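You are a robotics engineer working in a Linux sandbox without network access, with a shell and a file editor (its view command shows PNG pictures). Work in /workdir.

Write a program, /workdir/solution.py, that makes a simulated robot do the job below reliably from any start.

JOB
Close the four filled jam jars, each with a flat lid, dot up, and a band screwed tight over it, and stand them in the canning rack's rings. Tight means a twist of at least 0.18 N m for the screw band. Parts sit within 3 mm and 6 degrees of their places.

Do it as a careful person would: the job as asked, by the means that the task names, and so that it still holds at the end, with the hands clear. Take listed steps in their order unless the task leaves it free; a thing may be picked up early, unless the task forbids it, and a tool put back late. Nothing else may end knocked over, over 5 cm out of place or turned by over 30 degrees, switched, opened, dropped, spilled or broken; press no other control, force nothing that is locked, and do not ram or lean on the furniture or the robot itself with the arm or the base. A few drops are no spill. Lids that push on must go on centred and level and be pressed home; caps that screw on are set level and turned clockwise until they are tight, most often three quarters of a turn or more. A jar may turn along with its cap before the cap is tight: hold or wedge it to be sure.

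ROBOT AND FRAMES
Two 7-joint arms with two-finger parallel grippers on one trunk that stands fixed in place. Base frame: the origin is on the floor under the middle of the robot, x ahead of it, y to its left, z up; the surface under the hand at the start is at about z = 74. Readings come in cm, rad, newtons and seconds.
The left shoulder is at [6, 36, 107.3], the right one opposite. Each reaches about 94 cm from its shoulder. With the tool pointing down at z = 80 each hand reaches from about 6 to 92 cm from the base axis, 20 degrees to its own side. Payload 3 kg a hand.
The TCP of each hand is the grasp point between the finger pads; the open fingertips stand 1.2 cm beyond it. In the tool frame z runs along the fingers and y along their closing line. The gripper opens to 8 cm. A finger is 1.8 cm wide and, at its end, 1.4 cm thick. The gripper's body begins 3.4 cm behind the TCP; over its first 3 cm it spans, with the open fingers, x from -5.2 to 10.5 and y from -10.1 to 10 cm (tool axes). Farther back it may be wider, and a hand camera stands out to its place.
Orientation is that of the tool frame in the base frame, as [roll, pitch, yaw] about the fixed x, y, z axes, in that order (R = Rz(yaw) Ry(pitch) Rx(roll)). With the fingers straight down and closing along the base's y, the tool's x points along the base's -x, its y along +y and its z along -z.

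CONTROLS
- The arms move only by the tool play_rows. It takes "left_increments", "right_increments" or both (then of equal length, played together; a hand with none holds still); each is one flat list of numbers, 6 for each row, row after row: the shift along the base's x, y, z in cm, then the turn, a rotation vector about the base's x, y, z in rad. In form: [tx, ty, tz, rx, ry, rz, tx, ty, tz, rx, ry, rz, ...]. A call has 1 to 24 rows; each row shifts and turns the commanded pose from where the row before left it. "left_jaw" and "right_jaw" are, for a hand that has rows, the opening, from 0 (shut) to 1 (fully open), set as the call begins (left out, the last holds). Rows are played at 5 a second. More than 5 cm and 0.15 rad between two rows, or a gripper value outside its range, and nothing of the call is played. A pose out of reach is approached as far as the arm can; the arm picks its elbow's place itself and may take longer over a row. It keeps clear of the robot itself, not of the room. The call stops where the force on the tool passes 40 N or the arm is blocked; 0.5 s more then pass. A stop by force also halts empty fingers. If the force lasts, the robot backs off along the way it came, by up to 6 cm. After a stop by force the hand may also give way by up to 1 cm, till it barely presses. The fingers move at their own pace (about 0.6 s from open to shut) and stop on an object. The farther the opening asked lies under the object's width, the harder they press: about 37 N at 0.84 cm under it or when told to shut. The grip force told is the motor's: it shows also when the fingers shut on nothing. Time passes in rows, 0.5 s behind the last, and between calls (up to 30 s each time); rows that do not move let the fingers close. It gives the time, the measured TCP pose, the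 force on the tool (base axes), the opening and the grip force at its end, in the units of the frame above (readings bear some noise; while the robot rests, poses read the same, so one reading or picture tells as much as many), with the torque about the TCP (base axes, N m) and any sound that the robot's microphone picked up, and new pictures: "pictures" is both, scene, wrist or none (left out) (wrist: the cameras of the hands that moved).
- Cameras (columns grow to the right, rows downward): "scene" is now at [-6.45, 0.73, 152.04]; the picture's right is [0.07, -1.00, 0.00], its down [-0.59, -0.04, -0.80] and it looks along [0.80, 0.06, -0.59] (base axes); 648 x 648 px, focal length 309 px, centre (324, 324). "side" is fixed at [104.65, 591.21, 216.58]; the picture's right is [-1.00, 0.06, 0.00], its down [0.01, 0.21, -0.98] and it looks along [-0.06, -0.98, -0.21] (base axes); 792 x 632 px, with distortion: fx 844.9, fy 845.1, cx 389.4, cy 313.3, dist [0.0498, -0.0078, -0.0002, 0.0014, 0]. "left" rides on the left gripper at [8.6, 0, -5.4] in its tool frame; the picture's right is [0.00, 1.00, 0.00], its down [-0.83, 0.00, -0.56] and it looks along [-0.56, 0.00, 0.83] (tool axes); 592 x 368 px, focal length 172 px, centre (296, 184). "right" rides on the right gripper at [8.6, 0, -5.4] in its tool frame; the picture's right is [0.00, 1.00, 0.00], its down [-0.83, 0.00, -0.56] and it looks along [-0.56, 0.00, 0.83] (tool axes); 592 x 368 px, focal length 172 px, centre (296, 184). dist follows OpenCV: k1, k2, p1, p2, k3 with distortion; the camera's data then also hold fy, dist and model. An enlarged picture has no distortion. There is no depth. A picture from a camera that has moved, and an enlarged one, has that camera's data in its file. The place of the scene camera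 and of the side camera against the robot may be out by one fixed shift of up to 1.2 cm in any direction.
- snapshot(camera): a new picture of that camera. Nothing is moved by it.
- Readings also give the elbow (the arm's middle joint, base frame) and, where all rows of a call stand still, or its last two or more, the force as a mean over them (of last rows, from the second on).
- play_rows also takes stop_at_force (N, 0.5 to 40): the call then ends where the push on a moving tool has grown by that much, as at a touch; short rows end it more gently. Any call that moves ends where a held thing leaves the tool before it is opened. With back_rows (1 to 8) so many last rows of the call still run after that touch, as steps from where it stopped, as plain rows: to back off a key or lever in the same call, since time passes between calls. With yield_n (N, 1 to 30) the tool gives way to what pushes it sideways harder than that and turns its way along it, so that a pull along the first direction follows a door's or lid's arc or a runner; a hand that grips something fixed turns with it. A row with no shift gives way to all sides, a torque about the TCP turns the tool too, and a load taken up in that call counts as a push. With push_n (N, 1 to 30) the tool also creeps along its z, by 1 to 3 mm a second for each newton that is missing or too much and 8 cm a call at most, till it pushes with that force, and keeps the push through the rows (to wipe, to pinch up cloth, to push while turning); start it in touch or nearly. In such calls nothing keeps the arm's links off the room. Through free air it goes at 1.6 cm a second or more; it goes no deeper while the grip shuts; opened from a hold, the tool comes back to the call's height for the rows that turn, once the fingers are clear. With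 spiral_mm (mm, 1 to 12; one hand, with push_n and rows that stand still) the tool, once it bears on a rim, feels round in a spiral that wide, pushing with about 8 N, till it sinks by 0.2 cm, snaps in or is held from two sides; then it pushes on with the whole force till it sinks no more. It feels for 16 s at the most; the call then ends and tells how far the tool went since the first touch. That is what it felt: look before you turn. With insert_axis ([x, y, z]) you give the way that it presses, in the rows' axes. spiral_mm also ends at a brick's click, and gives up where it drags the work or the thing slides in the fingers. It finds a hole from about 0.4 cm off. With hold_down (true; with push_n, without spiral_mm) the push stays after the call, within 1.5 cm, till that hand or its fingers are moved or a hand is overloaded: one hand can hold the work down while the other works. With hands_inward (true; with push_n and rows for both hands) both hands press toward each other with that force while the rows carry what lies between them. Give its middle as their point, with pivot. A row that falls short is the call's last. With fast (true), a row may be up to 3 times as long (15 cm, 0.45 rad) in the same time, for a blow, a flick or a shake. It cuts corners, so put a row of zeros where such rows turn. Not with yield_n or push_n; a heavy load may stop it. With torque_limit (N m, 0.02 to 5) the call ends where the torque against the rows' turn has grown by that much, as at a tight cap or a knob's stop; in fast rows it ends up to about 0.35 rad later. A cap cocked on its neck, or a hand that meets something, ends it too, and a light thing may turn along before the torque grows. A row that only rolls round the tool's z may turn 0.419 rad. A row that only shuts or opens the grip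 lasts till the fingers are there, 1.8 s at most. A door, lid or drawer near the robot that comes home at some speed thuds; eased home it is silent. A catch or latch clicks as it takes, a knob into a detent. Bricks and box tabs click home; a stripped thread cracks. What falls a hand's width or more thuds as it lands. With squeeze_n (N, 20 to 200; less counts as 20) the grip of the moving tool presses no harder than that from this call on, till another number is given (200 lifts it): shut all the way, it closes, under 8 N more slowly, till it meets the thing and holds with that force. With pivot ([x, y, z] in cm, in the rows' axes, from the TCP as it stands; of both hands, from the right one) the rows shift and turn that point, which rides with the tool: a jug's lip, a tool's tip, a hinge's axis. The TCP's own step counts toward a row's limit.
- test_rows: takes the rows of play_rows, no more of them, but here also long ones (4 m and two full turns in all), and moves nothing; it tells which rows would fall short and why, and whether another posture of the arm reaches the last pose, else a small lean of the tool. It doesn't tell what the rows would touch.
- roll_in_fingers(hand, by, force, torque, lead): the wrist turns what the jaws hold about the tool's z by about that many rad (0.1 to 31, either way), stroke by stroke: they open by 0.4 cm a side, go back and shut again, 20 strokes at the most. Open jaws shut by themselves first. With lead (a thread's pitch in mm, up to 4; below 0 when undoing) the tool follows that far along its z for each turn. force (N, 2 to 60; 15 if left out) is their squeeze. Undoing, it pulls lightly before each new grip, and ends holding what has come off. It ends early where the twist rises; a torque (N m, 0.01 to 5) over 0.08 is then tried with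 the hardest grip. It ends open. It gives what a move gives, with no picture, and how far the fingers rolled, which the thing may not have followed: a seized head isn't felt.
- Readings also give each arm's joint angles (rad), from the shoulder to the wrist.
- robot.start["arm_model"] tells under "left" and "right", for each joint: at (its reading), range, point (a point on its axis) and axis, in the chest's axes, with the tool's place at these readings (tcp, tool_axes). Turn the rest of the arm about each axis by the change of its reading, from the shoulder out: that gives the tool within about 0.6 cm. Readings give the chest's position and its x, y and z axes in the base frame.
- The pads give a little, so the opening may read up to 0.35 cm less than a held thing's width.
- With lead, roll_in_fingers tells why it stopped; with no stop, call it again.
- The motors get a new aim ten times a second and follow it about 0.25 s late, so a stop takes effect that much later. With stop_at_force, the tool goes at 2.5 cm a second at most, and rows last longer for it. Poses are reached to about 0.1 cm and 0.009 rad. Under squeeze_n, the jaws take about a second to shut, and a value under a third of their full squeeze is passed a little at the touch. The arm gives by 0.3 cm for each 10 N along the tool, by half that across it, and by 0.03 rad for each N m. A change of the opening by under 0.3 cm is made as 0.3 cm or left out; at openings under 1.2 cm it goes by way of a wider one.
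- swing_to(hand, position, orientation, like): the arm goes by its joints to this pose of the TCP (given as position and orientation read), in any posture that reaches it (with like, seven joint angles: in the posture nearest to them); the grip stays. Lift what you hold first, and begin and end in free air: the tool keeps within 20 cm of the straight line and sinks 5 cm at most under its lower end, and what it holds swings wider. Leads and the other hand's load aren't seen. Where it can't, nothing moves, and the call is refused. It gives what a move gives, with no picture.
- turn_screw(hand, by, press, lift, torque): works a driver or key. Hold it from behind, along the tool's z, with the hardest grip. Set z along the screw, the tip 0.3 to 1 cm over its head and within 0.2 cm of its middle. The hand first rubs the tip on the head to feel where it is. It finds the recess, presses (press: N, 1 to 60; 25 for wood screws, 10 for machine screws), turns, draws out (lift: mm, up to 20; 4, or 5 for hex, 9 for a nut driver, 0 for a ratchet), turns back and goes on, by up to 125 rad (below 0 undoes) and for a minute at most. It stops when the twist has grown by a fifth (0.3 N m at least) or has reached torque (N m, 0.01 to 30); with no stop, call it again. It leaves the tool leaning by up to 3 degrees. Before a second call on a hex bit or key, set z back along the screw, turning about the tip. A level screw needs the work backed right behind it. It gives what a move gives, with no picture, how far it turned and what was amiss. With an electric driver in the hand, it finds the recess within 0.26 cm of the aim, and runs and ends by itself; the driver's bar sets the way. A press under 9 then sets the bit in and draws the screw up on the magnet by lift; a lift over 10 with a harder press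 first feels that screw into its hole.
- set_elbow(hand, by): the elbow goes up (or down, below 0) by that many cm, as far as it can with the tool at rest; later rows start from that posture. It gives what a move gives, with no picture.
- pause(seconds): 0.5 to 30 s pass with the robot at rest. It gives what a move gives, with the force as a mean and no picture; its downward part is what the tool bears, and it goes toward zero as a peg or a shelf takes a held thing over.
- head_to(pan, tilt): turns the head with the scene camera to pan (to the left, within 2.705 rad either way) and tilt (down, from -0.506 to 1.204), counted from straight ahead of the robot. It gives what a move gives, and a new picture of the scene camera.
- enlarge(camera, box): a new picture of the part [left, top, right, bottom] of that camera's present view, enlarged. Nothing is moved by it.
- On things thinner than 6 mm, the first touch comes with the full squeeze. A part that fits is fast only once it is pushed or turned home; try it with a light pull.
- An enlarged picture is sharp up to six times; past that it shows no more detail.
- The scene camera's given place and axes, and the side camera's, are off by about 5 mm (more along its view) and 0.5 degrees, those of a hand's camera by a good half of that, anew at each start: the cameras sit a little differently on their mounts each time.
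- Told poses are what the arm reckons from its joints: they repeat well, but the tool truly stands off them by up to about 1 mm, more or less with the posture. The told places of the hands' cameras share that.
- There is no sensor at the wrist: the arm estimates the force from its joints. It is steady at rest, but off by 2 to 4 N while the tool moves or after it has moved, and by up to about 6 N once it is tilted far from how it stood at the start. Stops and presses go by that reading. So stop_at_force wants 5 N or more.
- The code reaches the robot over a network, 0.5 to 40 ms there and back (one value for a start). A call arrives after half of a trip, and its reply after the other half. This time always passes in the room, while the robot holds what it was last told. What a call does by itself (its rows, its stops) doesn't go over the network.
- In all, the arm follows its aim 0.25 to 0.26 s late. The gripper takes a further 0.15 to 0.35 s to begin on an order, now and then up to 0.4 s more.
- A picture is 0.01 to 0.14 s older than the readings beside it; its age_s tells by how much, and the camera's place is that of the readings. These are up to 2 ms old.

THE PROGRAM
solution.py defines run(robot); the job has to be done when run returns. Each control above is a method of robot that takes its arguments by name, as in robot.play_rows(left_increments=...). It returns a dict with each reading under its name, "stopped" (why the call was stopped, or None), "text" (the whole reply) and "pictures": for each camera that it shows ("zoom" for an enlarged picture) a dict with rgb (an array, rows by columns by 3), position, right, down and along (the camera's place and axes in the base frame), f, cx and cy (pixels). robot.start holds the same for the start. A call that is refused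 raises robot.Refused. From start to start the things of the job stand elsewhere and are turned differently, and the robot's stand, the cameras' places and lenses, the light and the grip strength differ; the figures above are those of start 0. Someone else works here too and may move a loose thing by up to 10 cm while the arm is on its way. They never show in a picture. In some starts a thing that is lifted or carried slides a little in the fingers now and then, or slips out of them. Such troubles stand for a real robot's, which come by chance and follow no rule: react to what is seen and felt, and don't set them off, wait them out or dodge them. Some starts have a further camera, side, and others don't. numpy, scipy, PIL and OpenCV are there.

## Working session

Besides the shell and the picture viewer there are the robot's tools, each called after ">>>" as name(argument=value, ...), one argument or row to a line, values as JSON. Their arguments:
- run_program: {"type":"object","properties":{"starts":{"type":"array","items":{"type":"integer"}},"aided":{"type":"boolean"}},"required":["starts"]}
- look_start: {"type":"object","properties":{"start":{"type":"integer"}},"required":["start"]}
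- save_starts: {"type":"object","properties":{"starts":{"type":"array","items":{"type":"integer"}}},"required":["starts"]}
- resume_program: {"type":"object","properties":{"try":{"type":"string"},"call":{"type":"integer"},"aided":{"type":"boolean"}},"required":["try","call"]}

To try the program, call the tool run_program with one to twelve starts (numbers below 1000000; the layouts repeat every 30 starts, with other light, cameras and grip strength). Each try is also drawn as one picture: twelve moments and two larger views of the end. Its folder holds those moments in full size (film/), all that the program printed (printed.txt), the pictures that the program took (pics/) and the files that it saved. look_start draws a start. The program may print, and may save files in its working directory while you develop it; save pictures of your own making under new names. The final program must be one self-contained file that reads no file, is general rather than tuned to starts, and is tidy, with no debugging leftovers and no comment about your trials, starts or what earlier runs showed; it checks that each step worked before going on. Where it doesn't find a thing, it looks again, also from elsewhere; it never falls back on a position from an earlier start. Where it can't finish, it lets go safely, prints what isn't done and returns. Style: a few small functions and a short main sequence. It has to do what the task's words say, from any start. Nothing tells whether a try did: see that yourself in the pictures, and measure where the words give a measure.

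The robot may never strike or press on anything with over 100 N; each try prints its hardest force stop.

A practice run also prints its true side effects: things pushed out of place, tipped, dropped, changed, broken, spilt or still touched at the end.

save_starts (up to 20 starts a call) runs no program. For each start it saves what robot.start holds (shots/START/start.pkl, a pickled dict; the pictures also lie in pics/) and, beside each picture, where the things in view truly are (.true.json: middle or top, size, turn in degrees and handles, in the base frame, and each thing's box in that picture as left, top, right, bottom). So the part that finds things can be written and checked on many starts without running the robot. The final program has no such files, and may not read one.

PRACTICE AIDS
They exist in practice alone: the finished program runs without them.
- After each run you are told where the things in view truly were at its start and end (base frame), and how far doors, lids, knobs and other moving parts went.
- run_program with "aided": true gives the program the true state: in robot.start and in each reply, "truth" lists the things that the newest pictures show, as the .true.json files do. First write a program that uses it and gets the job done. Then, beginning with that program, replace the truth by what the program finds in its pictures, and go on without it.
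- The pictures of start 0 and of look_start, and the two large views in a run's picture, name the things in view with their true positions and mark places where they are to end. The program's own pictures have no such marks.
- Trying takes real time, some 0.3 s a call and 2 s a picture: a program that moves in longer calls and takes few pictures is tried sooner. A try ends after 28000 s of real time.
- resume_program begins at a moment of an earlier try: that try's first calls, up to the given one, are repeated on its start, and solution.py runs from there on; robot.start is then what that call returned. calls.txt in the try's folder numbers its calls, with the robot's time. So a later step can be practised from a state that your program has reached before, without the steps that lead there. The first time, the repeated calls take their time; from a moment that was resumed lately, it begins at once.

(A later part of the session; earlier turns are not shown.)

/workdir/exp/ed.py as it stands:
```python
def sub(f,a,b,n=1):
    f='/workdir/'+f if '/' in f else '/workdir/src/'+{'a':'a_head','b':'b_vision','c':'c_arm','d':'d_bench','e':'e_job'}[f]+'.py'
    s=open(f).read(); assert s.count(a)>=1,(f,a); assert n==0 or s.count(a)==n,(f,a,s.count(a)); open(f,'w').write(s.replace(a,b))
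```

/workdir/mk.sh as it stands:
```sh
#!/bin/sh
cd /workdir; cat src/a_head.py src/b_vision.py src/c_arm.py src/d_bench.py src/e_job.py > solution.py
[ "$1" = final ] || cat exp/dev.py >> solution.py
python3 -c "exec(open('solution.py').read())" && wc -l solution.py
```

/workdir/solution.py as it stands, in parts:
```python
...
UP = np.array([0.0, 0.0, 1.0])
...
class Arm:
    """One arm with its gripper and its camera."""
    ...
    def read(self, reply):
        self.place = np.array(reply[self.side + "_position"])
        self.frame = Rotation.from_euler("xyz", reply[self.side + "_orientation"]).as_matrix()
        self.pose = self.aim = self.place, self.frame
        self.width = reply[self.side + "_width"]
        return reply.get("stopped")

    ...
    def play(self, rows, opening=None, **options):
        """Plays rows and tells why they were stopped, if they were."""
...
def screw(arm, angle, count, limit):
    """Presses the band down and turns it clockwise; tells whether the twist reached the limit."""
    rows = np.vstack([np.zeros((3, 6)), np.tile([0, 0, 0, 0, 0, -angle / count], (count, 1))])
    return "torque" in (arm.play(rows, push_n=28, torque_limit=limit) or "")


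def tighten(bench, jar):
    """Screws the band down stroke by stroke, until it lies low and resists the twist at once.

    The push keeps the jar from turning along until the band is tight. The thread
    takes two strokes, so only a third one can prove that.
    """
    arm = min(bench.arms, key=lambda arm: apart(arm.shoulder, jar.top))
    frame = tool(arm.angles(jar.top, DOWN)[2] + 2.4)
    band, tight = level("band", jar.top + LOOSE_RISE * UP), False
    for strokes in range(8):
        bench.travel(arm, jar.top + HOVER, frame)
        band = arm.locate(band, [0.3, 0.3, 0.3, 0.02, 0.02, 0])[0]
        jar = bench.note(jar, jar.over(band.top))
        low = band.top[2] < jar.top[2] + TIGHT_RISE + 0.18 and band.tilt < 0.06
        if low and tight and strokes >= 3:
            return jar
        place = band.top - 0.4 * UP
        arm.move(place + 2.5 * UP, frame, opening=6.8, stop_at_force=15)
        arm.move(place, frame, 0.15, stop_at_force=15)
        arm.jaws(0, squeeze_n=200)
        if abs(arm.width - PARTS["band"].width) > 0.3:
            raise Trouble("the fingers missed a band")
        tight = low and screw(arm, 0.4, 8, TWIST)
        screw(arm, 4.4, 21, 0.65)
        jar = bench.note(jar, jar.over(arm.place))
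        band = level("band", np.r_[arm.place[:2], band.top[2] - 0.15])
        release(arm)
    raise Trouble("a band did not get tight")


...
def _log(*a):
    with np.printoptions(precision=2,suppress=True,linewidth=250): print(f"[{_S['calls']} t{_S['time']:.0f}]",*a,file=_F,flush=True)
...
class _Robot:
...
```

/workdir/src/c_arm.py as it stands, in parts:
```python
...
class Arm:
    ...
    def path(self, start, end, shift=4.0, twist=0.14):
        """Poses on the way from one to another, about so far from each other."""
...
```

```bash
cd /workdir && cat src/b_vision.py; cat exp/dev.py; cat lg.sh; cat exp/ed.py
```

```text
# -------------------------------------------------------------------- seeing

class View:
    """A hand camera's picture as three tints that are nought on the board.

    The tints are light, red and purple. The table has no purple either, glass
    and jam have much of it, and gold has less than none.
    """

    def __init__(self, shot, arm):
        self.arm = arm
        self.origin = np.array(shot["position"])
        self.axes = np.array([shot["right"], shot["down"], shot["along"]]).T
        self.focus = shot["f"]
        self.centre = np.array([shot["cx"], shot["cy"]]) - 0.5
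        self.logs = np.log(cv2.GaussianBlur(np.float32(shot["rgb"]), (0, 0), 0.8) + 4)

    def balance(self):
        """The colour of the board, which is the greenest large patch in view."""
        red = self.logs[..., 0] - self.logs[..., 1]
        return np.median(self.logs[red < np.percentile(red, 8) + 0.1], axis=0)

    def pixels(self, points, mount=None):
        mount = self.arm.mount if mount is None else mount
        ray = (points - self.origin) @ self.axes - mount[..., :3]
        ray = ray - np.cross(mount[..., 3:], ray)
        return ray[..., :2] / np.maximum(ray[..., 2:], 0.1) * self.focus + self.centre

    def shows(self, point):
        pixel = self.pixels(point)
        return (pixel > 5).all() and (pixel < np.subtract(self.logs.shape[1::-1], 5)).all()

    def tints(self, points, mount=None):
        """The tints at a grid of places; not a number where it is out of view."""
        where = np.float32(self.pixels(points, mount))
        logs = cv2.remap(self.logs, where, None, cv2.INTER_LINEAR, borderValue=[np.nan] * 3)
        return (logs - self.arm.green) @ [[0, 1, 0.77], [1, -1, -1.77], [0, 0, 1]]


def edge(section, eye, tint, count=32, hole=False, centre=(0, 0, 0)):
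    """Points, outward normals and tint steps of the line where a round shape is seen to end."""
    section = np.array(section)
    if not hole:
        section = np.vstack([section, section * [-1, 1]])
    radial = spokes(count)
    eye = eye - centre
    eyes = np.stack([radial @ eye, np.full(count, eye[2])], 1)
    rays = unit(section - eyes[:, None])
    ahead = unit([0, section[:, 1].mean()] - eyes)[:, None]
    aside = ahead[..., 0] * rays[..., 1] - ahead[..., 1] * rays[..., 0]
    pick = aside.argmin(1) if hole else aside.argmax(1)
    ray = rays[np.arange(count), pick]
    points = centre + radial * section[pick, :1] + UP * section[pick, 1:]
    return points, UP * ray[:, :1] - radial * ray[:, 1:], np.tile(tint, (count, 1))


def flanks(section, eye, tint, count=12):
    """The same for the two straight sides of a tall round shape."""
    radii, heights = np.array(section)[::-1].T
    height = np.tile(np.linspace(heights[0], heights[-1], count), 2)[:, None]
    radius = np.interp(height, heights, radii)
    spread = np.arccos(min(1, radii.max() / np.hypot(*eye[:2])))
    angle = np.arctan2(eye[1], eye[0]) + np.repeat([-spread, spread], count)
    radial = np.stack([np.cos(angle), np.sin(angle), 0 * angle], 1)
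    return radial * radius + UP * height, radial, np.tile(tint, (2 * count, 1)) * np.sin(spread)


def only(line, keep):
    return [column[keep] for column in line]


def below_top(line, eye, radius):
    """The part of a line on a jar's body that a round top does not hide."""
    points = line[0]
    crossing = eye + (points - eye) * eye[2] / (eye[2] - points[:, 2:])
    return only(line, (points[:, 2] < -1.5) & ((apart(crossing, 0) > radius) | (eye[2] < 0)))


def edges_of(thing, eye):
    """All edges by which a part is known, in its own frame."""
    ink, jam, glass, gold, dark = np.array([(-1, 1, 0), (0, 4, 0), (0, 0, 7), (0, 0, -4), (-1.2, 0, 0)])
    if thing.kind in ("rack", "ring"):
        centres, count = (HOLES, 12) if thing.kind == "rack" else (np.zeros((1, 3)), 32)
        return [edge([(0.755, 0), (0.755, -0.15)], eye, dark, count, True, centre) for centre in centres]
    on_jar = (thing.kind == "jar") * UP
    marks = [edge([(radius, 0)], eye, step, centre=LID_RISE * on_jar)
             for radius, step in ((0.648, ink), (1.353, -ink), (1.514, ink))]
    lip = edge(LIP, eye, -gold, 64, True, TIGHT_RISE * on_jar)
    band = [edge(SECTION["band"], eye, gold, 64, centre=TIGHT_RISE * on_jar), only(lip, lip[0][:, :2] @ eye[:2] > 0)]
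    if thing.kind != "jar":
        return marks if thing.kind == "lid" else band
    outlines = [line(shape, eye, glass) for line in (edge, flanks) for shape in (SECTION["jar"], JAM)]
    if not thing.layers:
        return outlines + [edge(MOUTH, eye, jam, 64, hole=True)] * int(unit(eye)[2] > 0.35)
    if unit(eye)[2] < 0.5:
        marks, band = [], band[:1]
    return [below_top(line, eye, 2.05 + 0.3 * thing.layers) for line in outlines] + marks + band * (thing.layers == 2)


def matcher(thing, views, gap):
    """A function that tells how well the pictures show the thing's edges, from -1 to 1.

    It takes rows of changes: a shift and a turn of the thing, then optionally
    a shift and a turn of the camera on its mount.
    """
    probes = []
    for view in views:
        eye = (view.origin - thing.top) @ thing.frame
        points, normals, steps = map(np.vstack, zip(*edges_of(thing, eye)))
        width = max(gap, np.linalg.norm(eye) / view.focus)
        pairs = np.vstack([points - width * normals, points + width * normals])
        probes.append((view, pairs @ thing.frame.T, steps))

    def match(changes):
        turns = turn(changes[:, 3:6]).transpose(0, 2, 1)
        total, count = 0, 0
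        for view, pairs, steps in probes:
            mount = view.arm.mount + changes[:, None, 6:] if changes.shape[1] > 6 else None
            places = thing.top + changes[:, None, :3] + pairs @ turns
            inside, outside = np.split(view.tints(places, mount), 2, axis=1)
            contrast = np.tanh(((inside - outside) * steps).sum(2))
            total, count = total + np.nansum(contrast, 1), count + len(steps)
        return total / count
    return match


def climb(score, spread, rounds, tries=120):
    """Cross-entropy search for the change with the best score; also tells how sure it is."""
    best, scatter = np.zeros(len(spread)), np.diag(np.square(spread))
    for number in range(rounds):
        guesses = RANDOM.multivariate_normal(best, scatter, tries * (1 if number else 4))
        good = guesses[np.argsort(-score(guesses))[:tries // 6]]
        scatter = 0.4 * scatter + 0.6 * (good - best).T @ (good - best) / len(good)
        best = good.mean(0)
    return best


def shifted(thing, change):
    return replace(thing, top=thing.top + change[:3], frame=turn(change[3:6]) @ thing.frame)


def no_cost(thing, changes):
    return 0


def fit(thing, views, spread, stages=(0.3, 0.1, 0.03), rounds=14, cost=no_cost):
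    """The thing moved to where the pictures show it best; spread is how far it may be off."""
    for gap in stages:
        match = matcher(thing, views, gap)
        change = climb(lambda changes: match(changes) - cost(thing, changes),
                       np.multiply(spread, gap / stages[0]), rounds)
        thing = shifted(thing, change)
    return replace(thing, match=matcher(thing, views, 0.07)(np.zeros((1, 6)))[0])


def refit(guess, views, spread):
    """The best of a wide fit and two narrow ones; where the pictures leave a doubt, it stays near the guess."""
    def cost(thing, changes=0):
        offset = np.r_[thing.top - guess.top, tipping(guess.axis, thing.axis)] + changes
        return 0.012 * np.square(offset / np.maximum(spread, 0.01)).sum(-1)
    slid = fit(guess, views, np.multiply(spread, [1, 1, 0, 0, 0, 0]), (0.3, 0.1))
    fits = [fit(start, views, np.divide(spread, 3), (0.1, 0.03), cost=cost) for start in (guess, slid)]
    return max(fits + [fit(guess, views, spread, cost=cost)], key=lambda found: found.match - cost(found))


def calibrate(arm, rack, views):
    """Finds how the camera sits on the hand from views of the rack; gives the misfit in pixels."""
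    for spread in 0.5, 0.2:
        fits = [fit(rack, [view], np.multiply(spread, [1, 1, 1, 0.02, 0.02, 0.05]), rounds=20) for view in views]
        seen = [view.pixels(found.at(HOLES)) for view, found in zip(views, fits)]

        def misfit(guess):
            holes = shifted(rack, np.r_[guess[6:8], 0, 0, 0, guess[8]]).at(HOLES)
            misses = [view.pixels(holes, guess[:6]) - pixels for view, pixels in zip(views, seen)]
            return np.r_[np.ravel(misses), guess[:3] / 0.3, guess[3:6] / 0.005]
        solution = least_squares(misfit, np.zeros(9), loss="soft_l1")
        arm.mount = solution.x[:6]
        rack = shifted(rack, np.r_[solution.x[6:8], 0, 0, 0, solution.x[8]])
    return np.abs(solution.fun).mean()


# -------------------------------------------------------------------- survey

def from_above(views, height):
    """The three tints on a level plane over the table, each as a stack of one map for each view."""
    return np.moveaxis([view.tints(GRID + height * UP) for view in views], -1, 0)


def share(holds, tint):
    """For each place, the share of the views that show it in which something holds."""
    return np.float32(holds.sum(0) / np.maximum(np.isfinite(tint).sum(0), 1))


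def blur(image, width):
    return cv2.GaussianBlur(np.float32(image), (0, 0), width / CELL)


def disc(radius):
    return cv2.getStructuringElement(cv2.MORPH_ELLIPSE, (2 * round(radius / CELL) + 1,) * 2)


def peaks(image, least, height):
    """The places where a map has its highest tops."""
    tops = (image >= cv2.dilate(image, disc(2.0))) & (image > least)
    return GRID[tops][np.argsort(-image[tops])[:12]] + height * UP


def best_apart(things, least, room):
    """The things that match well, leaving out each that is in the room of a better one."""
    kept = []
    for thing in sorted(things, key=lambda thing: -thing.match):
        if thing.match > least and all(np.linalg.norm(thing.middle - other.middle) > room for other in kept):
            kept.append(thing)
    return kept


def fit_seen(thing, views, spread, stages=(0.4, 0.2)):
    views = [view for view in views if view.shows(thing.middle)]
    return fit(thing, views, spread, stages, rounds=10) if len(views) > 1 else thing


def find_rack(views):
    """The rack by the pattern of its holes, with its x axis toward a handle."""
    light = from_above(views, PLATE)[0]
    dark = share(light < -0.7, light)
    dark = blur(dark, 0.4) - blur(dark, 1.2)
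    guesses = []
    for yaw in np.arange(0, np.pi / 2, 0.06):
        pattern = np.zeros((81, 81), np.float32)
        pattern[tuple(np.round(HOLES @ turn(yaw * UP).T / CELL + 40).astype(int).T[:2])] = 1
        fitness = cv2.filter2D(dark, -1, pattern)
        top = GRID.reshape(-1, 3)[fitness.argmax()] + PLATE * UP
        guesses.append(Thing("rack", top, turn(yaw * UP), fitness.max()))
    rack = fit_seen(max(guesses, key=lambda guess: guess.match), views, [0.3, 0.3, 0, 0, 0, 0.03])

    def wire(rack):
        lines = rack.at(np.array([HANDLES, HANDLES * [1.07, 1, 1]]))
        purple = np.array([view.tints(lines)[..., 2] for view in views])
        return np.nansum(purple[:, 0] - purple[:, 1])
    return max(rack, replace(rack, frame=rack.frame @ turn(np.pi / 2 * UP)), key=wire)


def find_ground(views):
    """A map of how high the board, the plates on it and the clutter behind it stand."""
    _, red, purple = from_above(views, BOARD)
    green = blur(share((red < 0.14) & (purple < 0.14), red) > 0, 0.25) > 0.6
    _, labels, sizes, _ = cv2.connectedComponentsWithStats(np.uint8(green))
    bare = labels == 1 + sizes[1:, cv2.CC_STAT_AREA].argmax()
    corners = cv2.boxPoints(cv2.minAreaRect(cv2.findNonZero(np.uint8(bare))))
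    board = cv2.fillConvexPoly(np.zeros(bare.shape, np.uint8), np.int32(corners.round()), 1) > 0
    plates = cv2.morphologyEx(np.uint8(board & ~bare), cv2.MORPH_OPEN, np.ones((25, 25), np.uint8))
    light, red, purple = from_above(views, TABLE)
    paper, plush = (red < 0.45) & (light > -0.3), (red > 0.75) & (light + red > 0.2)
    clutter = share((purple > 0.12) & (paper | plush), red) > 0.7
    clutter[:int(corners[:, 1].max()) - 24] = False
    clutter = cv2.morphologyEx(np.uint8(clutter & ~board), cv2.MORPH_OPEN, disc(1.0))
    behind = np.maximum.accumulate(cv2.dilate(clutter, disc(0.5)), axis=0)
    rise = np.minimum(1.8 * CELL * np.cumsum(behind, axis=0), 27)
    return np.float32(np.where(board, BOARD + 0.6 * plates, TABLE + rise))


def find_lids(views, region):
    lids = []
    for height in BOARD + np.array([0.6, 2.1, 7.1, 7.8]):
        purple = from_above(views, height)[2]
        dots = share(purple > 0.45, purple)
        for top in peaks((blur(dots, 0.35) - 1.4 * blur(dots, 1.0)) * region, 0.08, height):
            lids.append(fit_seen(level("lid", top), views, [0.2, 0.2, 0.3, 0.03, 0.03, 0], (0.3, 0.15)))
    return best_apart(lids, 0.2, 2.0)


def find_bands(views, region):
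    bands, hoop = [], np.float32(disc(2.6)) - np.pad(disc(2.0), 2)
    for height in BOARD + np.array([1.2, 7.0, 7.7]):
        purple = from_above(views, height)[2]
        gold = share(purple < -0.18, purple) ** 2
        for top in peaks(cv2.filter2D(gold, -1, hoop / hoop.sum()) * region, 0.12, height):
            bands.append(fit_seen(level("band", top), views, [0.5, 0.5, 0.3, 0, 0, 0]))
    return best_apart(bands, 0.3, 2.0)


def find_jars(views, region):
    """Jars that stand, lean or lie."""
    height = BOARD + 2.8
    light, red, purple = from_above(views, height)
    jam = share((purple > 0.3) & (light + red < 0.35), red)
    jars = []
    for middle in peaks(blur(jam * region, 1.5), 0.25, height):
        guesses = [level("jar", middle + 4 * UP)]
        guesses += [level("jar", middle + 3.4 * axis - 0.5 * UP, axis) for axis in spokes(8)]
        spread = [0.8, 0.8, 0.3, 0.2, 0.2, 0.2]
        guesses = [fit_seen(guess, views, spread, (0.5,)) for guess in guesses]
        guesses = sorted(guesses, key=lambda guess: -guess.match)[:3]
        guesses += [replace(guess, layers=2) for guess in guesses if guess.tilt > 0.5]
        jars += [fit_seen(guess, views, np.multiply(spread, 0.5), (0.3, 0.15)) for guess in guesses]
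    resting = [jar for jar in jars if TABLE - 0.8 < jar.surface(16)[:, 2].min() < PLATE + 2.5]
    return best_apart(resting, 0.18, 4.5)


def find_parts(views, ground):
    """The jars with what is on them, and the loose lids and bands."""
    board = np.uint8(ground == np.float32(BOARD))
    region = (cv2.dilate(board, disc(13.0)) > 0) & (ground < PLATE) & (GRID[..., 0] > 51)
    jars, loose = find_jars(views, region), []
    for layers, rise, found in (1, LID_RISE, find_lids(views, region)), (2, TIGHT_RISE, find_bands(views, region)):
        jars += [level("jar", part.top - rise * UP, match=layers, layers=layers)
                 for part in found if part.top[2] > BOARD + 6]
        loose += [part for part in found if part.top[2] <= BOARD + 6]
    return best_apart(jars, 0, 4.5)[:4] + loose


# ---- dev logging (not part of the final program)
import pickle as _pk, time as _tm, traceback as _tb
_F=None; _S=dict(truth=[],calls=0,time=0,locs=[])
def _log(*a):
    with np.printoptions(precision=2,suppress=True,linewidth=250): print(f"[{_S['calls']} t{_S['time']:.0f}]",*a,file=_F,flush=True)
def _d(t): return f"{t.kind}{'*'*t.layers}{np.round(t.top,2).tolist()} t{np.degrees(t.tilt):.1f} m{t.match:.2f}"
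class _Robot:
    def __init__(s,r): s.r=r; s.start=r.start; s.Refused=r.Refused
    def __getattr__(s,n):
        def f(**k):
            _S['calls']+=1
            r=getattr(s.r,n)(**k); _S['time']=r.get('time',_S['time']); _S['last']=r
            if r.get('truth'): _S['truth']=r['truth']
            if n=='test_rows' and 'fall short' in r['text']: _log('  test_rows:',r['text'][:160].replace('\n',' '))
            if n in('play_rows','swing_to'):
                ex=[l for l in r['text'].split('\n') if not l.startswith(('time','left_','right_','chest','head pan','left joints','right joints'))]
                if ex and not (k.get('stop_at_force')==7 and len(ex)==1): _log('  ',n,{a:b for a,b in k.items() if 'incre' not in a and a!='like'},' / '.join(ex)[:300])
            return r
        return f
_NAME={'jar':'jam jar','lid':'jar lid','band':'band','ring':'rack'}; _HH={'jar':3.4,'lid':.28,'band':.7,'ring':-1.7}
def _true(t):
    c=t.top-_HH[t.kind]*t.axis; tr=[x for x in _S['truth'] if _NAME[t.kind] in x['name']]
    if not tr or t.kind=='ring': return ''
    x=min(tr,key=lambda x:np.linalg.norm(c-x['centre'])); return f" | err {np.round(c-x['centre'],2).tolist()} t{x['tilt']}"
def _wrap(owner,name,after=None,before=None):
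    f=owner[name] if isinstance(owner,dict) else getattr(owner,name)
    def g(*a,**k):
        if before: before(*a,**k)
        r=f(*a,**k)
        if after: after(r,*a,**k)
        return r
    if isinstance(owner,dict): owner[name]=g
    else: setattr(owner,name,g)
_G=globals()
def _fit(r,thing,views,spread,stages=None,**k):
    if stages==():
        _log('   seen',_d(r),'d',r.top-_S['guess'].top,_true(r)); v=views[0]
        _S['locs'].append(dict(call=_S['calls'],guess=vars(_S['guess']),seen=vars(r),mount=v.arm.mount,green=v.arm.green,spread=spread,pose=v.arm.pose,truth=[x for x in _S['truth'] if np.linalg.norm(r.top-x['centre'])<9],origin=v.origin,focus=v.focus))
        _pk.dump(_S['locs'],open('locs.pkl','wb'))
_wrap(_G,'fit',_fit)
_wrap(Arm,'locate',before=lambda s,t,*a:_S.update(guess=t))
def _survey(r,b):
    _log('SURVEY rack',b.rack.top,round(b.rack.match,2),'; '.join(_d(t) for t in b.things if t.kind!='ring'))
    _S['n']=_S.get('n',0)+1; _pk.dump(dict(call=_S['calls'],ground=b.ground,things=[vars(t) for t in b.things+[b.rack]],arms=[(a.mount,a.green) for a in b.arms]),open(f"survey{_S['n']}.pkl",'wb'))
_wrap(Bench,'survey',_survey)
_ti=Trouble.__init__
def _tinit(s,m): _ti(s,m[:80]); _F and _log('TROUBLE',m[:110])
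Trouble.__init__=_tinit
_wrap(_G,'calibrate',lambda r,arm,*a:_log('cal',arm.side,arm.mount*[1,1,1,100,100,100],round(r,2)))
def _lean(p): return round(np.degrees(np.arccos(np.clip(-p.take[1][:,2]@p.thing.axis,-1,1)))*np.sign(p.take[1][:,0]@p.thing.axis+1e-6))
_wrap(_G,'pick',lambda p,b,_:_log('  held',p.arm.side,'w',p.arm.width,'lean',_lean(p),'at',p.arm.place,'miss',p.arm.place-p.take[0]),lambda b,p:_log('PICK',_d(p.thing),p.arm.side,'lean',_lean(p),'to',p.goal.top,'score',round(p.score,1)))
_wrap(Arm,'feel',lambda r,s,d:_log('  felt',r,s.place,'sank',round(_S['z']-s.place[2],2),'F',_S['last'][s.side+'_contact_force']),lambda s,d:_S.update(z=s.place[2]))
_wrap(_G,'screw',lambda r,s,ang,*a:_log('  screw',r,'turned',round((_S['q']-s.angles(*s.pose)[1]),2),s.place,'w',s.width,'F',_S['last'][s.side+'_contact_force'],'Tz',_S['last'][s.side+'_ft_torque'][2]),lambda s,*a:_S.update(q=s.angles(*s.pose)[1]))
def _mv(r,s,place,frame=None,within=.4,**k):
    _S.setdefault('mv',[]).append((within,_S['ms'][0]-place,len(_S['ms']),_S['calls']))
    if len(_S['ms'])>2 or np.linalg.norm(place-s.place)>within: _log('   move',s.side,place,'within',within,'misses',*[m-place for m in _S['ms']])
_wrap(Arm,'move',_mv,lambda *a,**k:_S.update(ms=[]))
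_wrap(Arm,'play',lambda r,s,*a,**k:_S.setdefault('ms',[]).append(s.place))
_wrap(Arm,'play',lambda r,s,*a,**k:'spiral_mm' in k and _log('  spiral',s.place))
_wrap(_G,'let_go',before=lambda b,a:a.place[2]<100 and _log('LETGO',a.side,a.place,a.width,_tb.format_exc().split('\n')[-2]))
_run=run
def run(robot):
    global _F
    _F=open('log.txt','w'); t0=_tm.time()
    try: _run(_Robot(robot))
    finally: _pk.dump(_S.get('mv'),open('moves.pkl','wb')); _log('END real',round(_tm.time()-t0),'cpu',round(_tm.process_time()))
#!/bin/sh
# lg.sh RUN [grep pattern]
sed 's/stopped in row \([0-9]*\) (\([a-z]*\) hand): the force on the tool changed.*/FORCE row \1/; s/<run_path>.Trouble: //; s/; the commanded pose.*//' runs/$1/log.txt | grep -E "${2:-.}" | cut -c1-${3:-200}
def sub(f,a,b,n=1):
    f='/workdir/'+f if '/' in f else '/workdir/src/'+{'a':'a_head','b':'b_vision','c':'c_arm','d':'d_bench','e':'e_job'}[f]+'.py'
    s=open(f).read(); assert s.count(a)>=1,(f,a); assert n==0 or s.count(a)==n,(f,a,s.count(a)); open(f,'w').write(s.replace(a,b))
```

```bash
cd /workdir && diff <(cat src/a_head.py src/b_vision.py src/c_arm.py src/d_bench.py src/e_job.py exp/dev.py) solution.py; ls runs | tail -20; ls exp
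```

```text
1068a1069,1115
> 
> def tighten_test(bench,jar):
>     arm=min(bench.arms,key=lambda arm: apart(arm.shoulder,jar.top)); R=arm.robot
>     frame=tool(arm.angles(jar.top,DOWN)[2]+2.4); home=jar.top.copy()
>     def truth():
>         r=R.snapshot(camera=arm.side); t=[x for x in r.get('truth',[]) if 'band' in x['name']]
>         x=min(t,key=lambda x:np.linalg.norm(arm.place-x['centre'])); return np.array(x['centre']),x['tilt']
>     def stuck():
>         arm.play(np.zeros((3,6)),8); c,t=truth(); d=(c-arm.place)@arm.frame[:,1]; return abs(d)>.85,c,round(d,2),t
>     bench.travel(arm,jar.top+HOVER,frame); c,t=truth()
>     arm.move(np.r_[c[:2],84],frame,opening=8)
>     for n in range(60):
>         cond='ABCD'[n%4]; depth=0. if cond=='D' else .4
>         place=np.r_[c[:2],82-depth]; arm.move(place,frame,.15,stop_at_force=15); arm.jaws(0,squeeze_n=200)
>         if apart(place,home)>2:
>             place=np.r_[home[:2],place[2]]; arm.move(arm.place+.5*UP); arm.move(place+.5*UP); arm.move(place); arm.jaws(7); arm.jaws(0)
>         if cond=='B': screw(arm,.6,6,.9)
>         else: screw(arm,4.4,21,.9)
>         end=arm.place.copy(); w=arm.width
>         if cond=='C':
>             arm.play(np.zeros((5,6)),push_n=2)
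>         s,c,d,t=stuck(); _log('TEST',cond,'STUCK' if s else 'free',d,t,'z',round(end[2]-place[2],2),'w',w)
>         for k in range(12 if s else 0):
>             arm.play(np.zeros((6,6)),0,squeeze_n=200)
>             how=['shut','shut','push','lift','back','pushfwd'][k%6]
>             if how=='push': arm.play(np.zeros((6,6)),push_n=28)
>             if how=='lift': arm.move(arm.place+1*UP); arm.move(arm.place-1.3*UP)
>             if how=='back': arm.play(np.array([[0,0,0,0,0,.1]]*3))
>             if how=='pushfwd': screw(arm,.3,3,.9)
>             s,c,d,t=stuck(); _log('  RECOVER',k,how,'STUCK' if s else 'freed',d,t)
>             if not s: break
>         if s or t>10: _log('GIVEUP'); return
>         arm.move(np.r_[arm.place[:2],84]); c,t=truth()
>         if t>5 or c[2]>81.5: _log('LATE',c,t); return
>         arm.move(np.r_[c[:2],84],frame)
> def run(robot):
>     global _F
>     _F=open('log.txt','w'); robot=_Robot(robot); bench=Bench(robot)
>     for _ in range(3):
>         try:
>             bench.survey(); jars=[j for j in bench.all('jar') if j.tilt<.5]
>             jar=stand(bench,[j for j in jars if j.layers] or jars)
>             if jar.layers==0: jar=cover(bench,jar,'lid',LID_RISE)
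>             if jar.layers==1: jar=cover(bench,jar,'band',LOOSE_RISE)
>             return tighten_test(bench,tighten(bench,jar))
>         except Trouble:
>             for arm in bench.arms: let_go(bench,arm)
017_start1
017_start13
017_start28
018_start10
018_start16
018_start17
018_start18
018_start19
018_start20
018_start25
018_start27
018_start28
018_start3
018_start5
018_start6
019_start25
020_start25
021_start25
022_start25
023_start27
c1.py
c2.py
col.py
col2.py
dev.py
e1.py
e2.py
e3.py
e4.py
e5.py
e6.py
e7.py
e8.py
ed.py
g1.py
g2.py
g3.py
lib.py
locs.py
mounts26.npy
off.py
sim.py
sol_018.py
sv.py
t1.py
t10.py
t11.py
t12.py
t13.py
t14.py
t15.py
t16.py
t17.py
t18.py
t18r.py
t2.py
t3.py
t4.py
t5.py
t6.py
t7.py
t8.py
t9.py
vis0.py
```

>>> run_program(
  starts=[3],
  aided=true,
)

```text
start 3: the program ran to its end; ended at 546 s after 306 calls; force stops 0; side effects: jam band1 is still touched; picture: runs/024_start3/film.png
truly, at the start (base frame, cm): canning rack middle [75.2, 2.0, 77.2], turned -90.0 degrees; filled jam jar middle [58.0, 25.5, 77.8], turned 102.0 degrees; flat jar lid middle [82.0, -14.5, 76.7], turned -90.0 degrees; filled jam jar middle [86.2, 28.9, 78.2], turned -81.0 degrees; flat jar lid middle [82.0, -22.5, 76.7], turned -90.0 degrees; filled jam jar middle [79.1, 19.0, 78.2], turned 27.0 degrees; flat jar lid middle [74.0, -14.5, 76.7], turned -90.0 degrees; filled jam jar middle [70.7, 34.0, 78.2], turned -100.0 degrees; flat jar lid middle [74.0, -22.5, 76.7], turned -90.0 degrees; screw band middle [84.5, -32.8, 75.4], turned -159.0 degrees; screw band middle [60.5, -8.7, 75.5], turned -23.0 degrees; screw band middle [64.5, -21.8, 75.5], turned -90.0 degrees; screw band middle [65.1, -30.0, 75.5], turned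 94.0 degrees; canning board middle [73.0, 2.0, 74.4], turned -90.0 degrees; lid stand middle [78.0, -18.5, 75.6], turned -90.0 degrees
truly, at the end (base frame, cm): canning rack middle [75.3, 2.0, 77.2], turned -90.0 degrees; filled jam jar middle [58.0, 25.5, 77.8], turned 102.0 degrees; flat jar lid middle [67.8, 14.7, 81.6], turned -74.0 degrees; flat jar lid middle [82.1, -22.5, 76.7], turned -90.0 degrees; filled jam jar middle [67.9, 14.7, 78.2], turned 52.0 degrees; flat jar lid middle [74.1, -14.5, 76.7], turned -90.0 degrees; filled jam jar middle [70.8, 34.0, 78.2], turned -100.0 degrees; flat jar lid middle [74.1, -22.5, 76.7], turned -90.0 degrees; screw band middle [84.6, -32.9, 75.4], turned -159.0 degrees; screw band middle [67.9, 14.7, 81.3], turned -77.0 degrees; screw band middle [64.6, -21.8, 75.5], turned -90.0 degrees; screw band middle [65.2, -30.0, 75.5], turned 94.0 degrees; canning board middle [73.1, 2.0, 74.4], turned -90.0 degrees; lid stand middle [78.1, -18.5, 75.6], turned -90.0 degrees; canning leaflet middle [101.3, 1.9, 87.3], turned -96.0 degrees
```

```bash
cd /workdir && ./lg.sh 024_start3 'TEST|RECOVER|GIVEUP|LATE|TROUBLE' | head -80
```

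```text
[173 t322] TEST A free -0.0 0 z -0.19 w 5.3
[183 t340] TEST B free -0.05 0 z -0.33 w 5.28
[193 t356] TEST C free 0.0 0 z -0.64 w 5.26
[202 t376] TEST D free 0.01 0 z -0.51 w 5.23
[212 t396] TEST A free -0.03 0 z -0.32 w 5.23
[222 t415] TEST B free -0.06 0 z -0.18 w 5.25
[237 t439] TEST C free 0.04 0 z -0.33 w 5.29
[246 t459] TEST D free -0.03 0 z -0.28 w 5.24
[256 t480] TEST A STUCK -1.35 1 z -0.35 w 5.24
[259 t484]   RECOVER 0 shut STUCK -1.37 0
[262 t488]   RECOVER 1 shut STUCK -1.35 0
[266 t494]   RECOVER 2 push STUCK -1.34 1
[273 t502]   RECOVER 3 lift STUCK -1.34 0
[277 t507]   RECOVER 4 back STUCK -1.31 1
[281 t514]   RECOVER 5 pushfwd STUCK -1.34 1
[284 t517]   RECOVER 6 shut STUCK -1.34 0
[287 t521]   RECOVER 7 shut STUCK -1.33 0
[291 t528]   RECOVER 8 push STUCK -1.37 1
[298 t535]   RECOVER 9 lift STUCK -1.35 0
[302 t540]   RECOVER 10 back STUCK -1.31 1
[306 t546]   RECOVER 11 pushfwd STUCK -1.35 1
[306 t546] GIVEUP
```

```bash
cd /workdir && ls runs/024_start3 runs/024_start3/pics | tail -50; sed -n 245,262p runs/024_start3/calls.txt | cut -c1-250; ./lg.sh 024_start3 'screw' | tail -22
```

```text
224_left.json
224_left.png
226_left.json
226_left.png
234_left.json
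234_left.png
237_left.json
237_left.png
245_left.json
245_left.png
248_left.json
248_left.png
256_left.json
256_left.png
259_left.json
259_left.png
272_left.json
272_left.png
274_left.json
274_left.png
282_left.json
282_left.png
285_left.json
285_left.png
292_left.json
292_left.png
296_left.json
296_left.png
299_left.json
299_left.png
303_left.json
303_left.png
310_left.json
310_left.png
314_left.json
314_left.png
319_left.json
319_left.png
322_left.json
322_left.png
325_left.json
325_left.png
329_left.json
329_left.png
336_left.json
336_left.png
341_left.json
341_left.png
345_left.json
345_left.png
245 458.6 s play_rows
246 458.6 s snapshot
247 459.5 s play_rows
248 460.5 s play_rows
249 460.5 s snapshot
250 465.8 s play_rows
251 468.2 s play_rows
252 469.9 s play_rows
253 471.8 s play_rows
254 477.5 s play_rows
255 479.9 s play_rows
256 480.0 s snapshot
257 482.1 s play_rows
258 483.6 s play_rows
259 483.7 s snapshot
260 486.0 s play_rows
261 487.6 s play_rows
262 487.6 s snapshot
[135 t234]   screw False turned 4.39 [65.74 14.32 81.64] w 5.23 F [-1.8, 1.8, 26.3] Tz 0.0
[145 t256]   screw False turned 0.39 [65.78 14.37 81.45] w 5.25 F [-7.9, 2.3, 27.7] Tz -0.09
[146 t262]   screw False turned 4.39 [65.94 14.51 81.23] w 5.25 F [-2.5, 3.9, 27.2] Tz 0.03
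[158 t286]   screw True turned 0.11 [66.18 14.66 81.29] w 5.25 F [-0.4, 2.0, 3.3] Tz -0.08
[159 t294]   screw False turned 4.39 [66.37 14.23 81.27] w 5.23 F [2.0, -1.5, 27.3] Tz 0.14
[171 t319]   screw False turned 4.39 [66.63 13.97 81.41] w 5.3 F [-0.4, -0.5, 28.9] Tz 0.23
[181 t337]   screw False turned 0.58 [66.75 13.83 81.27] w 5.28 F [-6.1, 0.5, 28.5] Tz 0.25
[190 t352]   screw False turned 4.39 [67.11 13.69 80.96] w 5.26 F [-1.6, -0.2, 27.9] Tz 0.16
[200 t373]   screw False turned 4.39 [67.45 13.71 81.49] w 5.23 F [1.0, -0.7, 25.6] Tz 0.17
[210 t394]   screw False turned 4.39 [67.7  13.45 81.28] w 5.23 F [-1.4, -1.0, 27.3] Tz 0.26
[220 t412]   screw False turned 0.59 [67.84 13.29 81.42] w 5.25 F [-7.7, 1.3, 30.2] Tz 0.2
[234 t436]   screw False turned 4.39 [66.62 14.23 81.27] w 5.29 F [-1.0, 4.2, 27.3] Tz 0.19
[244 t456]   screw False turned 4.38 [66.7  13.51 81.72] w 5.24 F [5.6, -10.6, 30.8] Tz 0.17
[254 t478]   screw False turned 4.39 [66.92 13.74 81.25] w 5.24 F [-4.3, 5.2, 26.6] Tz 0.08
[279 t511]   screw False turned 0.29 [67.58 13.63 81.24] w 5.24 F [-0.8, -0.5, 26.1] Tz 0.03
[304 t544]   screw False turned 0.29 [68.02 13.37 81.26] w 5.24 F [-1.7, -1.2, 26.6] Tz 0.09
```

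```bash
cd /workdir && ls runs/024_start3/pics | wc -l; python3 - <<'E'
import glob,os
from PIL import Image
fs=sorted(glob.glob('runs/024_start3/pics/*_left.png'))
print([os.path.basename(f) for f in fs[-16:]])
sel=[fs[-15],fs[-14],fs[-13],fs[-12]]
ims=[Image.open(f).crop((176,120,416,368)).resize((720,744),Image.LANCZOS) for f in sel]
W=Image.new('RGB',(1440,1488))
for i,m in enumerate(ims): W.paste(m,((i%2)*720,(i//2)*744))
W.resize((1100,1137)).save('v/a.png')
E
```

```text
130
['274_left.png', '282_left.png', '285_left.png', '292_left.png', '296_left.png', '299_left.png', '303_left.png', '310_left.png', '314_left.png', '319_left.png', '322_left.png', '325_left.png', '329_left.png', '336_left.png', '341_left.png', '345_left.png']
```

View /workdir/v/a.png

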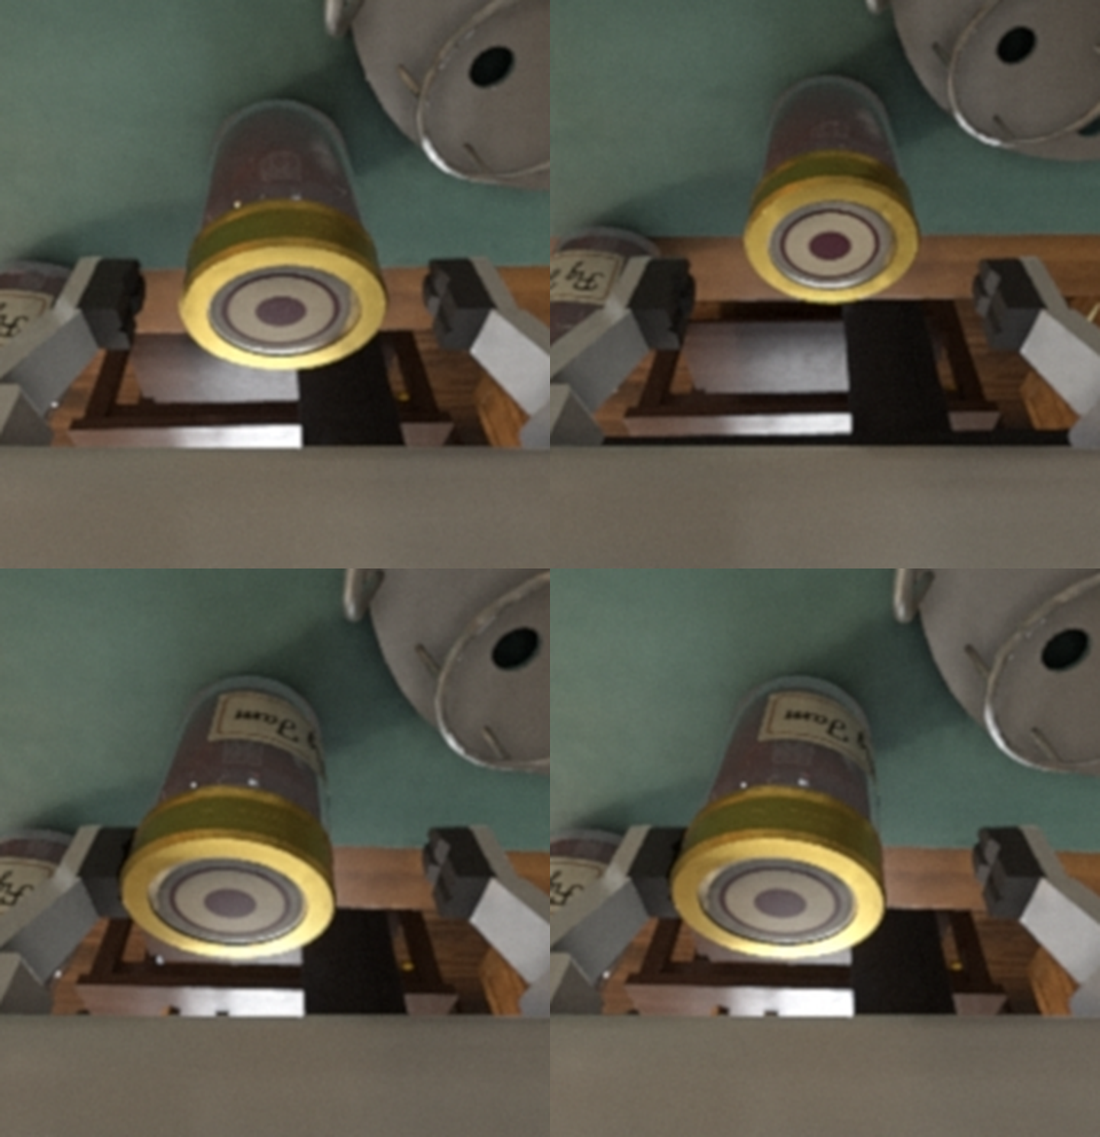

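```bash
cd /workdir && cp solution.py exp/sol_024.py && for r in 018_start19 018_start20 018_start25 018_start3 018_start5 018_start6; do echo $r; ./lg.sh $r 'screw.*turned 4|TROUBLE' | awk '{ if ($0 ~ /TROUBLE/) printf "TR "; else {s=$0; sub(/\] w.*/,"",s); n=split(s,a," "); printf "%s ", a[n]} } END {print ""}'; done
./mk.sh && cat >> solution.py <<'E'
def run(robot):
    global _F
    _F=open('log.txt','w'); robot=_Robot(robot)
    arm=Arm(robot,'left'); R=robot
    def truth():
        r=R.snapshot(camera=arm.side); t=[x for x in r.get('truth',[]) if 'band' in x['name']]
        x=min(t,key=lambda x:np.linalg.norm(arm.place-x['centre'])); return np.array(x['centre']),x['tilt']
    def stuck():
        arm.play(np.zeros((3,6)),8); c,t=truth(); d=(c-arm.place)@arm.frame[:,1]; return abs(d)>.85,c,round(d,2),t
    for k in range(3):
        arm.play(np.zeros((6,6)),0,squeeze_n=200)
        screw(arm,-1.0,6,.9)
        s,c,d,t=stuck(); _log('  RECOVER',k,'STUCK' if s else 'freed',d,t,c)
        if not s: break
E
```

```text
018_start19
81.57 81.36 TR 81.58 81.34 81.22 TR TR TR 81.58 81.35 81.36 TR TR TR TR TR TR TR 
018_start20
TR 81.52 81.39 81.46 81.44 81.45 81.43 81.69 81.23 81.37 81.52 81.31 81.45 81.3 TR TR TR TR TR TR TR 
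018_start25
81.7 81.3 81.31 81.66 81.31 81.31 81.7 81.15 81.26 TR TR 81.24 TR TR TR TR TR 
018_start3
81.45 81.27 81.26 81.57 81.38 81.49 81.52 81.4 81.46 TR TR TR 81.43 81.18 81.31 81.48 TR 81.35 81.32 81.26 TR TR TR 
018_start5
81.41 81.3 80.88 81.57 81.17 81.37 81.56 81.19 81.13 81.59 81.35 80.89 
018_start6
81.62 81.22 81.35 TR 81.65 81.26 81.44 TR 81.46 81.45 81.41 81.63 81.35 81.19 
1068 solution.py
```

>>> resume_program(
  try="024_start3",
  call=255,
  aided=true,
)

```text
start 3: the program ran to its end; ended at 501 s after 12 calls; force stops 0; side effects: jam band1 is still touched; picture: runs/025_start3/film.png
truly, at the start (base frame, cm): canning rack middle [75.2, 2.0, 77.2], turned -90.0 degrees; filled jam jar middle [58.0, 25.5, 77.8], turned 102.0 degrees; flat jar lid middle [82.0, -14.5, 76.7], turned -90.0 degrees; filled jam jar middle [86.2, 28.9, 78.2], turned -81.0 degrees; flat jar lid middle [82.0, -22.5, 76.7], turned -90.0 degrees; filled jam jar middle [79.1, 19.0, 78.2], turned 27.0 degrees; flat jar lid middle [74.0, -14.5, 76.7], turned -90.0 degrees; filled jam jar middle [70.7, 34.0, 78.2], turned -100.0 degrees; flat jar lid middle [74.0, -22.5, 76.7], turned -90.0 degrees; screw band middle [84.5, -32.8, 75.4], turned -159.0 degrees; screw band middle [60.5, -8.7, 75.5], turned -23.0 degrees; screw band middle [64.5, -21.8, 75.5], turned -90.0 degrees; screw band middle [65.1, -30.0, 75.5], turned 94.0 degrees; canning board middle [73.0, 2.0, 74.4], turned -90.0 degrees; lid stand middle [78.0, -18.5, 75.6], turned -90.0 degrees
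truly, at the end (base frame, cm): canning rack middle [75.3, 2.0, 77.2], turned -90.0 degrees; filled jam jar middle [58.0, 25.5, 77.8], turned 102.0 degrees; flat jar lid middle [67.4, 12.7, 81.7], turned 97.0 degrees; filled jam jar middle [86.3, 28.9, 78.2], turned -81.0 degrees; flat jar lid middle [82.1, -22.5, 76.7], turned -90.0 degrees; filled jam jar middle [67.4, 12.8, 78.3], turned -138.0 degrees; flat jar lid middle [74.1, -14.5, 76.7], turned -90.0 degrees; filled jam jar middle [70.8, 34.0, 78.2], turned -100.0 degrees; flat jar lid middle [74.1, -22.5, 76.7], turned -90.0 degrees; screw band middle [84.6, -32.9, 75.4], turned -159.0 degrees; screw band middle [67.3, 12.7, 81.4], turned 93.0 degrees; screw band middle [64.6, -21.8, 75.5], turned -90.0 degrees; screw band middle [65.2, -30.0, 75.5], turned 94.0 degrees; canning board middle [73.1, 2.0, 74.4], turned -90.0 degrees; lid stand middle [78.1, -18.5, 75.6], turned -90.0 degrees; canning leaflet middle [101.3, 1.9, 87.3], turned -96.0 degrees
```

```bash
cd /workdir && ./lg.sh 025_start3; for r in 018_start19 018_start20 018_start25 018_start3; do echo $r; ./lg.sh $r 'screw.*turned 4|TROUBLE' 120| grep -B1 TROUBLE | head -12; done
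```

```text
[2 t484]   screw False turned -0.97 [67.1  13.99 81.24] w 5.24 F [-2.2, 7.5, 26.4] Tz -0.24
[4 t487]   RECOVER 0 STUCK -1.31 1 [66.  14.7 81.3]
[6 t492]   screw False turned -0.99 [67.26 14.12 81.23] w 5.24 F [-6.1, 5.3, 29.8] Tz -0.37
[8 t494]   RECOVER 1 STUCK -1.32 1 [66.1 13.5 81.3]
[10 t499]   screw False turned -1.01 [67.31 13.93 81.26] w 5.24 F [-9.9, 0.6, 26.9] Tz -0.34
[12 t501]   RECOVER 2 STUCK -1.37 2 [67.3 12.7 81.4]
018_start19
[152 t283]   screw False turned 4.38 [ 67.68 -11.58  81.36] w 5.32 F [-7.0, -7.6, 31.8] Tz 0.33
[158 t296] TROUBLE a band is not where it was
--
[289 t544]   screw False turned 4.38 [66.04 -5.47 81.22] w 5.29 F [-1.0, -0.6, 27.2] Tz 0.14
[349 t667] TROUBLE a jar is not where it was
[382 t739] TROUBLE a jar is not where it was
[421 t827] TROUBLE the fingers missed a jar
--
[549 t1069]   screw False turned 4.38 [67.18 -4.41 81.36] w 5.29 F [-4.5, -7.4, 31.2] Tz 0.46
[612 t1206] TROUBLE a jar is not where it was
[640 t1280] TROUBLE a jar is not where it was
[680 t1368] TROUBLE a jar is not where it was
018_start20
[61 t128] TROUBLE the fingers missed a jar
--
[569 t1076]   screw False turned 4.39 [67.12 -1.25 81.3 ] w 5.26 F [-2.8, -8.8, 29.0] Tz 0.37
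[575 t1088] TROUBLE a band is not where it was
[605 t1154] TROUBLE there is no room to grip a jar
[636 t1219] TROUBLE a jar is not where it was
[664 t1286] TROUBLE a jar is not where it was
[695 t1349] TROUBLE there is no room to grip a jar
[727 t1412] TROUBLE a jar is not where it was
[762 t1474] TROUBLE a jar is not where it was
018_start25
[482 t900]   screw False turned 4.39 [68.07 -9.28 81.26] w 5.22 F [3.3, -0.4, 25.1] Tz 0.29
[489 t913] TROUBLE a band is not where it was
[520 t991] TROUBLE a jar is not where it was
[574 t1117]   screw False turned 4.39 [ 67.25 -10.55  81.24] w 5.22 F [-3.0, -15.4, 30.4] Tz 0.29
[581 t1130] TROUBLE a band is not where it was
[613 t1209] TROUBLE a jar is not where it was
[653 t1312] TROUBLE a jar is not where it was
[702 t1426] TROUBLE a jar did not come to rest at its height
[744 t1529] TROUBLE a jar is not where it was
018_start3
[472 t864]   screw False turned 4.39 [67.36 -9.28 81.46] w 5.25 F [-1.5, -4.9, 29.9] Tz 0.39
[593 t1086] TROUBLE a band did not come to rest at its height
[646 t1209] TROUBLE a band did not come to rest at its height
[691 t1307] TROUBLE the right arm was stopped: stopped in row 3 (right hand): the held thing left the tool
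--
[781 t1516]   screw False turned 4.38 [ 68.22 -10.36  81.48] w 5.3 F [-1.3, -6.2, 28.7] Tz 0.34
[807 t1555] TROUBLE the right arm was stopped: FORCE row 2
--
[869 t1710]   screw False turned 4.38 [ 70.72 -10.95  81.26] w 5.23 F [0.4, -13.8, 30.0] Tz 0.18
[876 t1724] TROUBLE a band is not where it was
[904 t1769] TROUBLE no jar can be stood on a free spot
[924 t1837] TROUBLE there is no lid to be had
```

```bash
cd /workdir && python3 - <<'E'
exec(open('exp/ed.py').read())
sub('e',"place = band.top - 0.4 * UP","place = band.top + 0.15 * UP")
s=open('exp/sol_024.py').read()
t=s[s.index('\ndef tighten_test'):]
t=t.replace("cond='ABCD'[n%4]; depth=0. if cond=='D' else .4","cond='EF'[n%2]; depth=-.05 if cond=='E' else -.3").replace("range(60)","range(70)").replace("range(12 if s else 0)","range(3 if s else 0)")
open('exp/stucktest.py','w').write(t)
E
./mk.sh && cat exp/stucktest.py >> solution.py
```

```text
1068 solution.py
```

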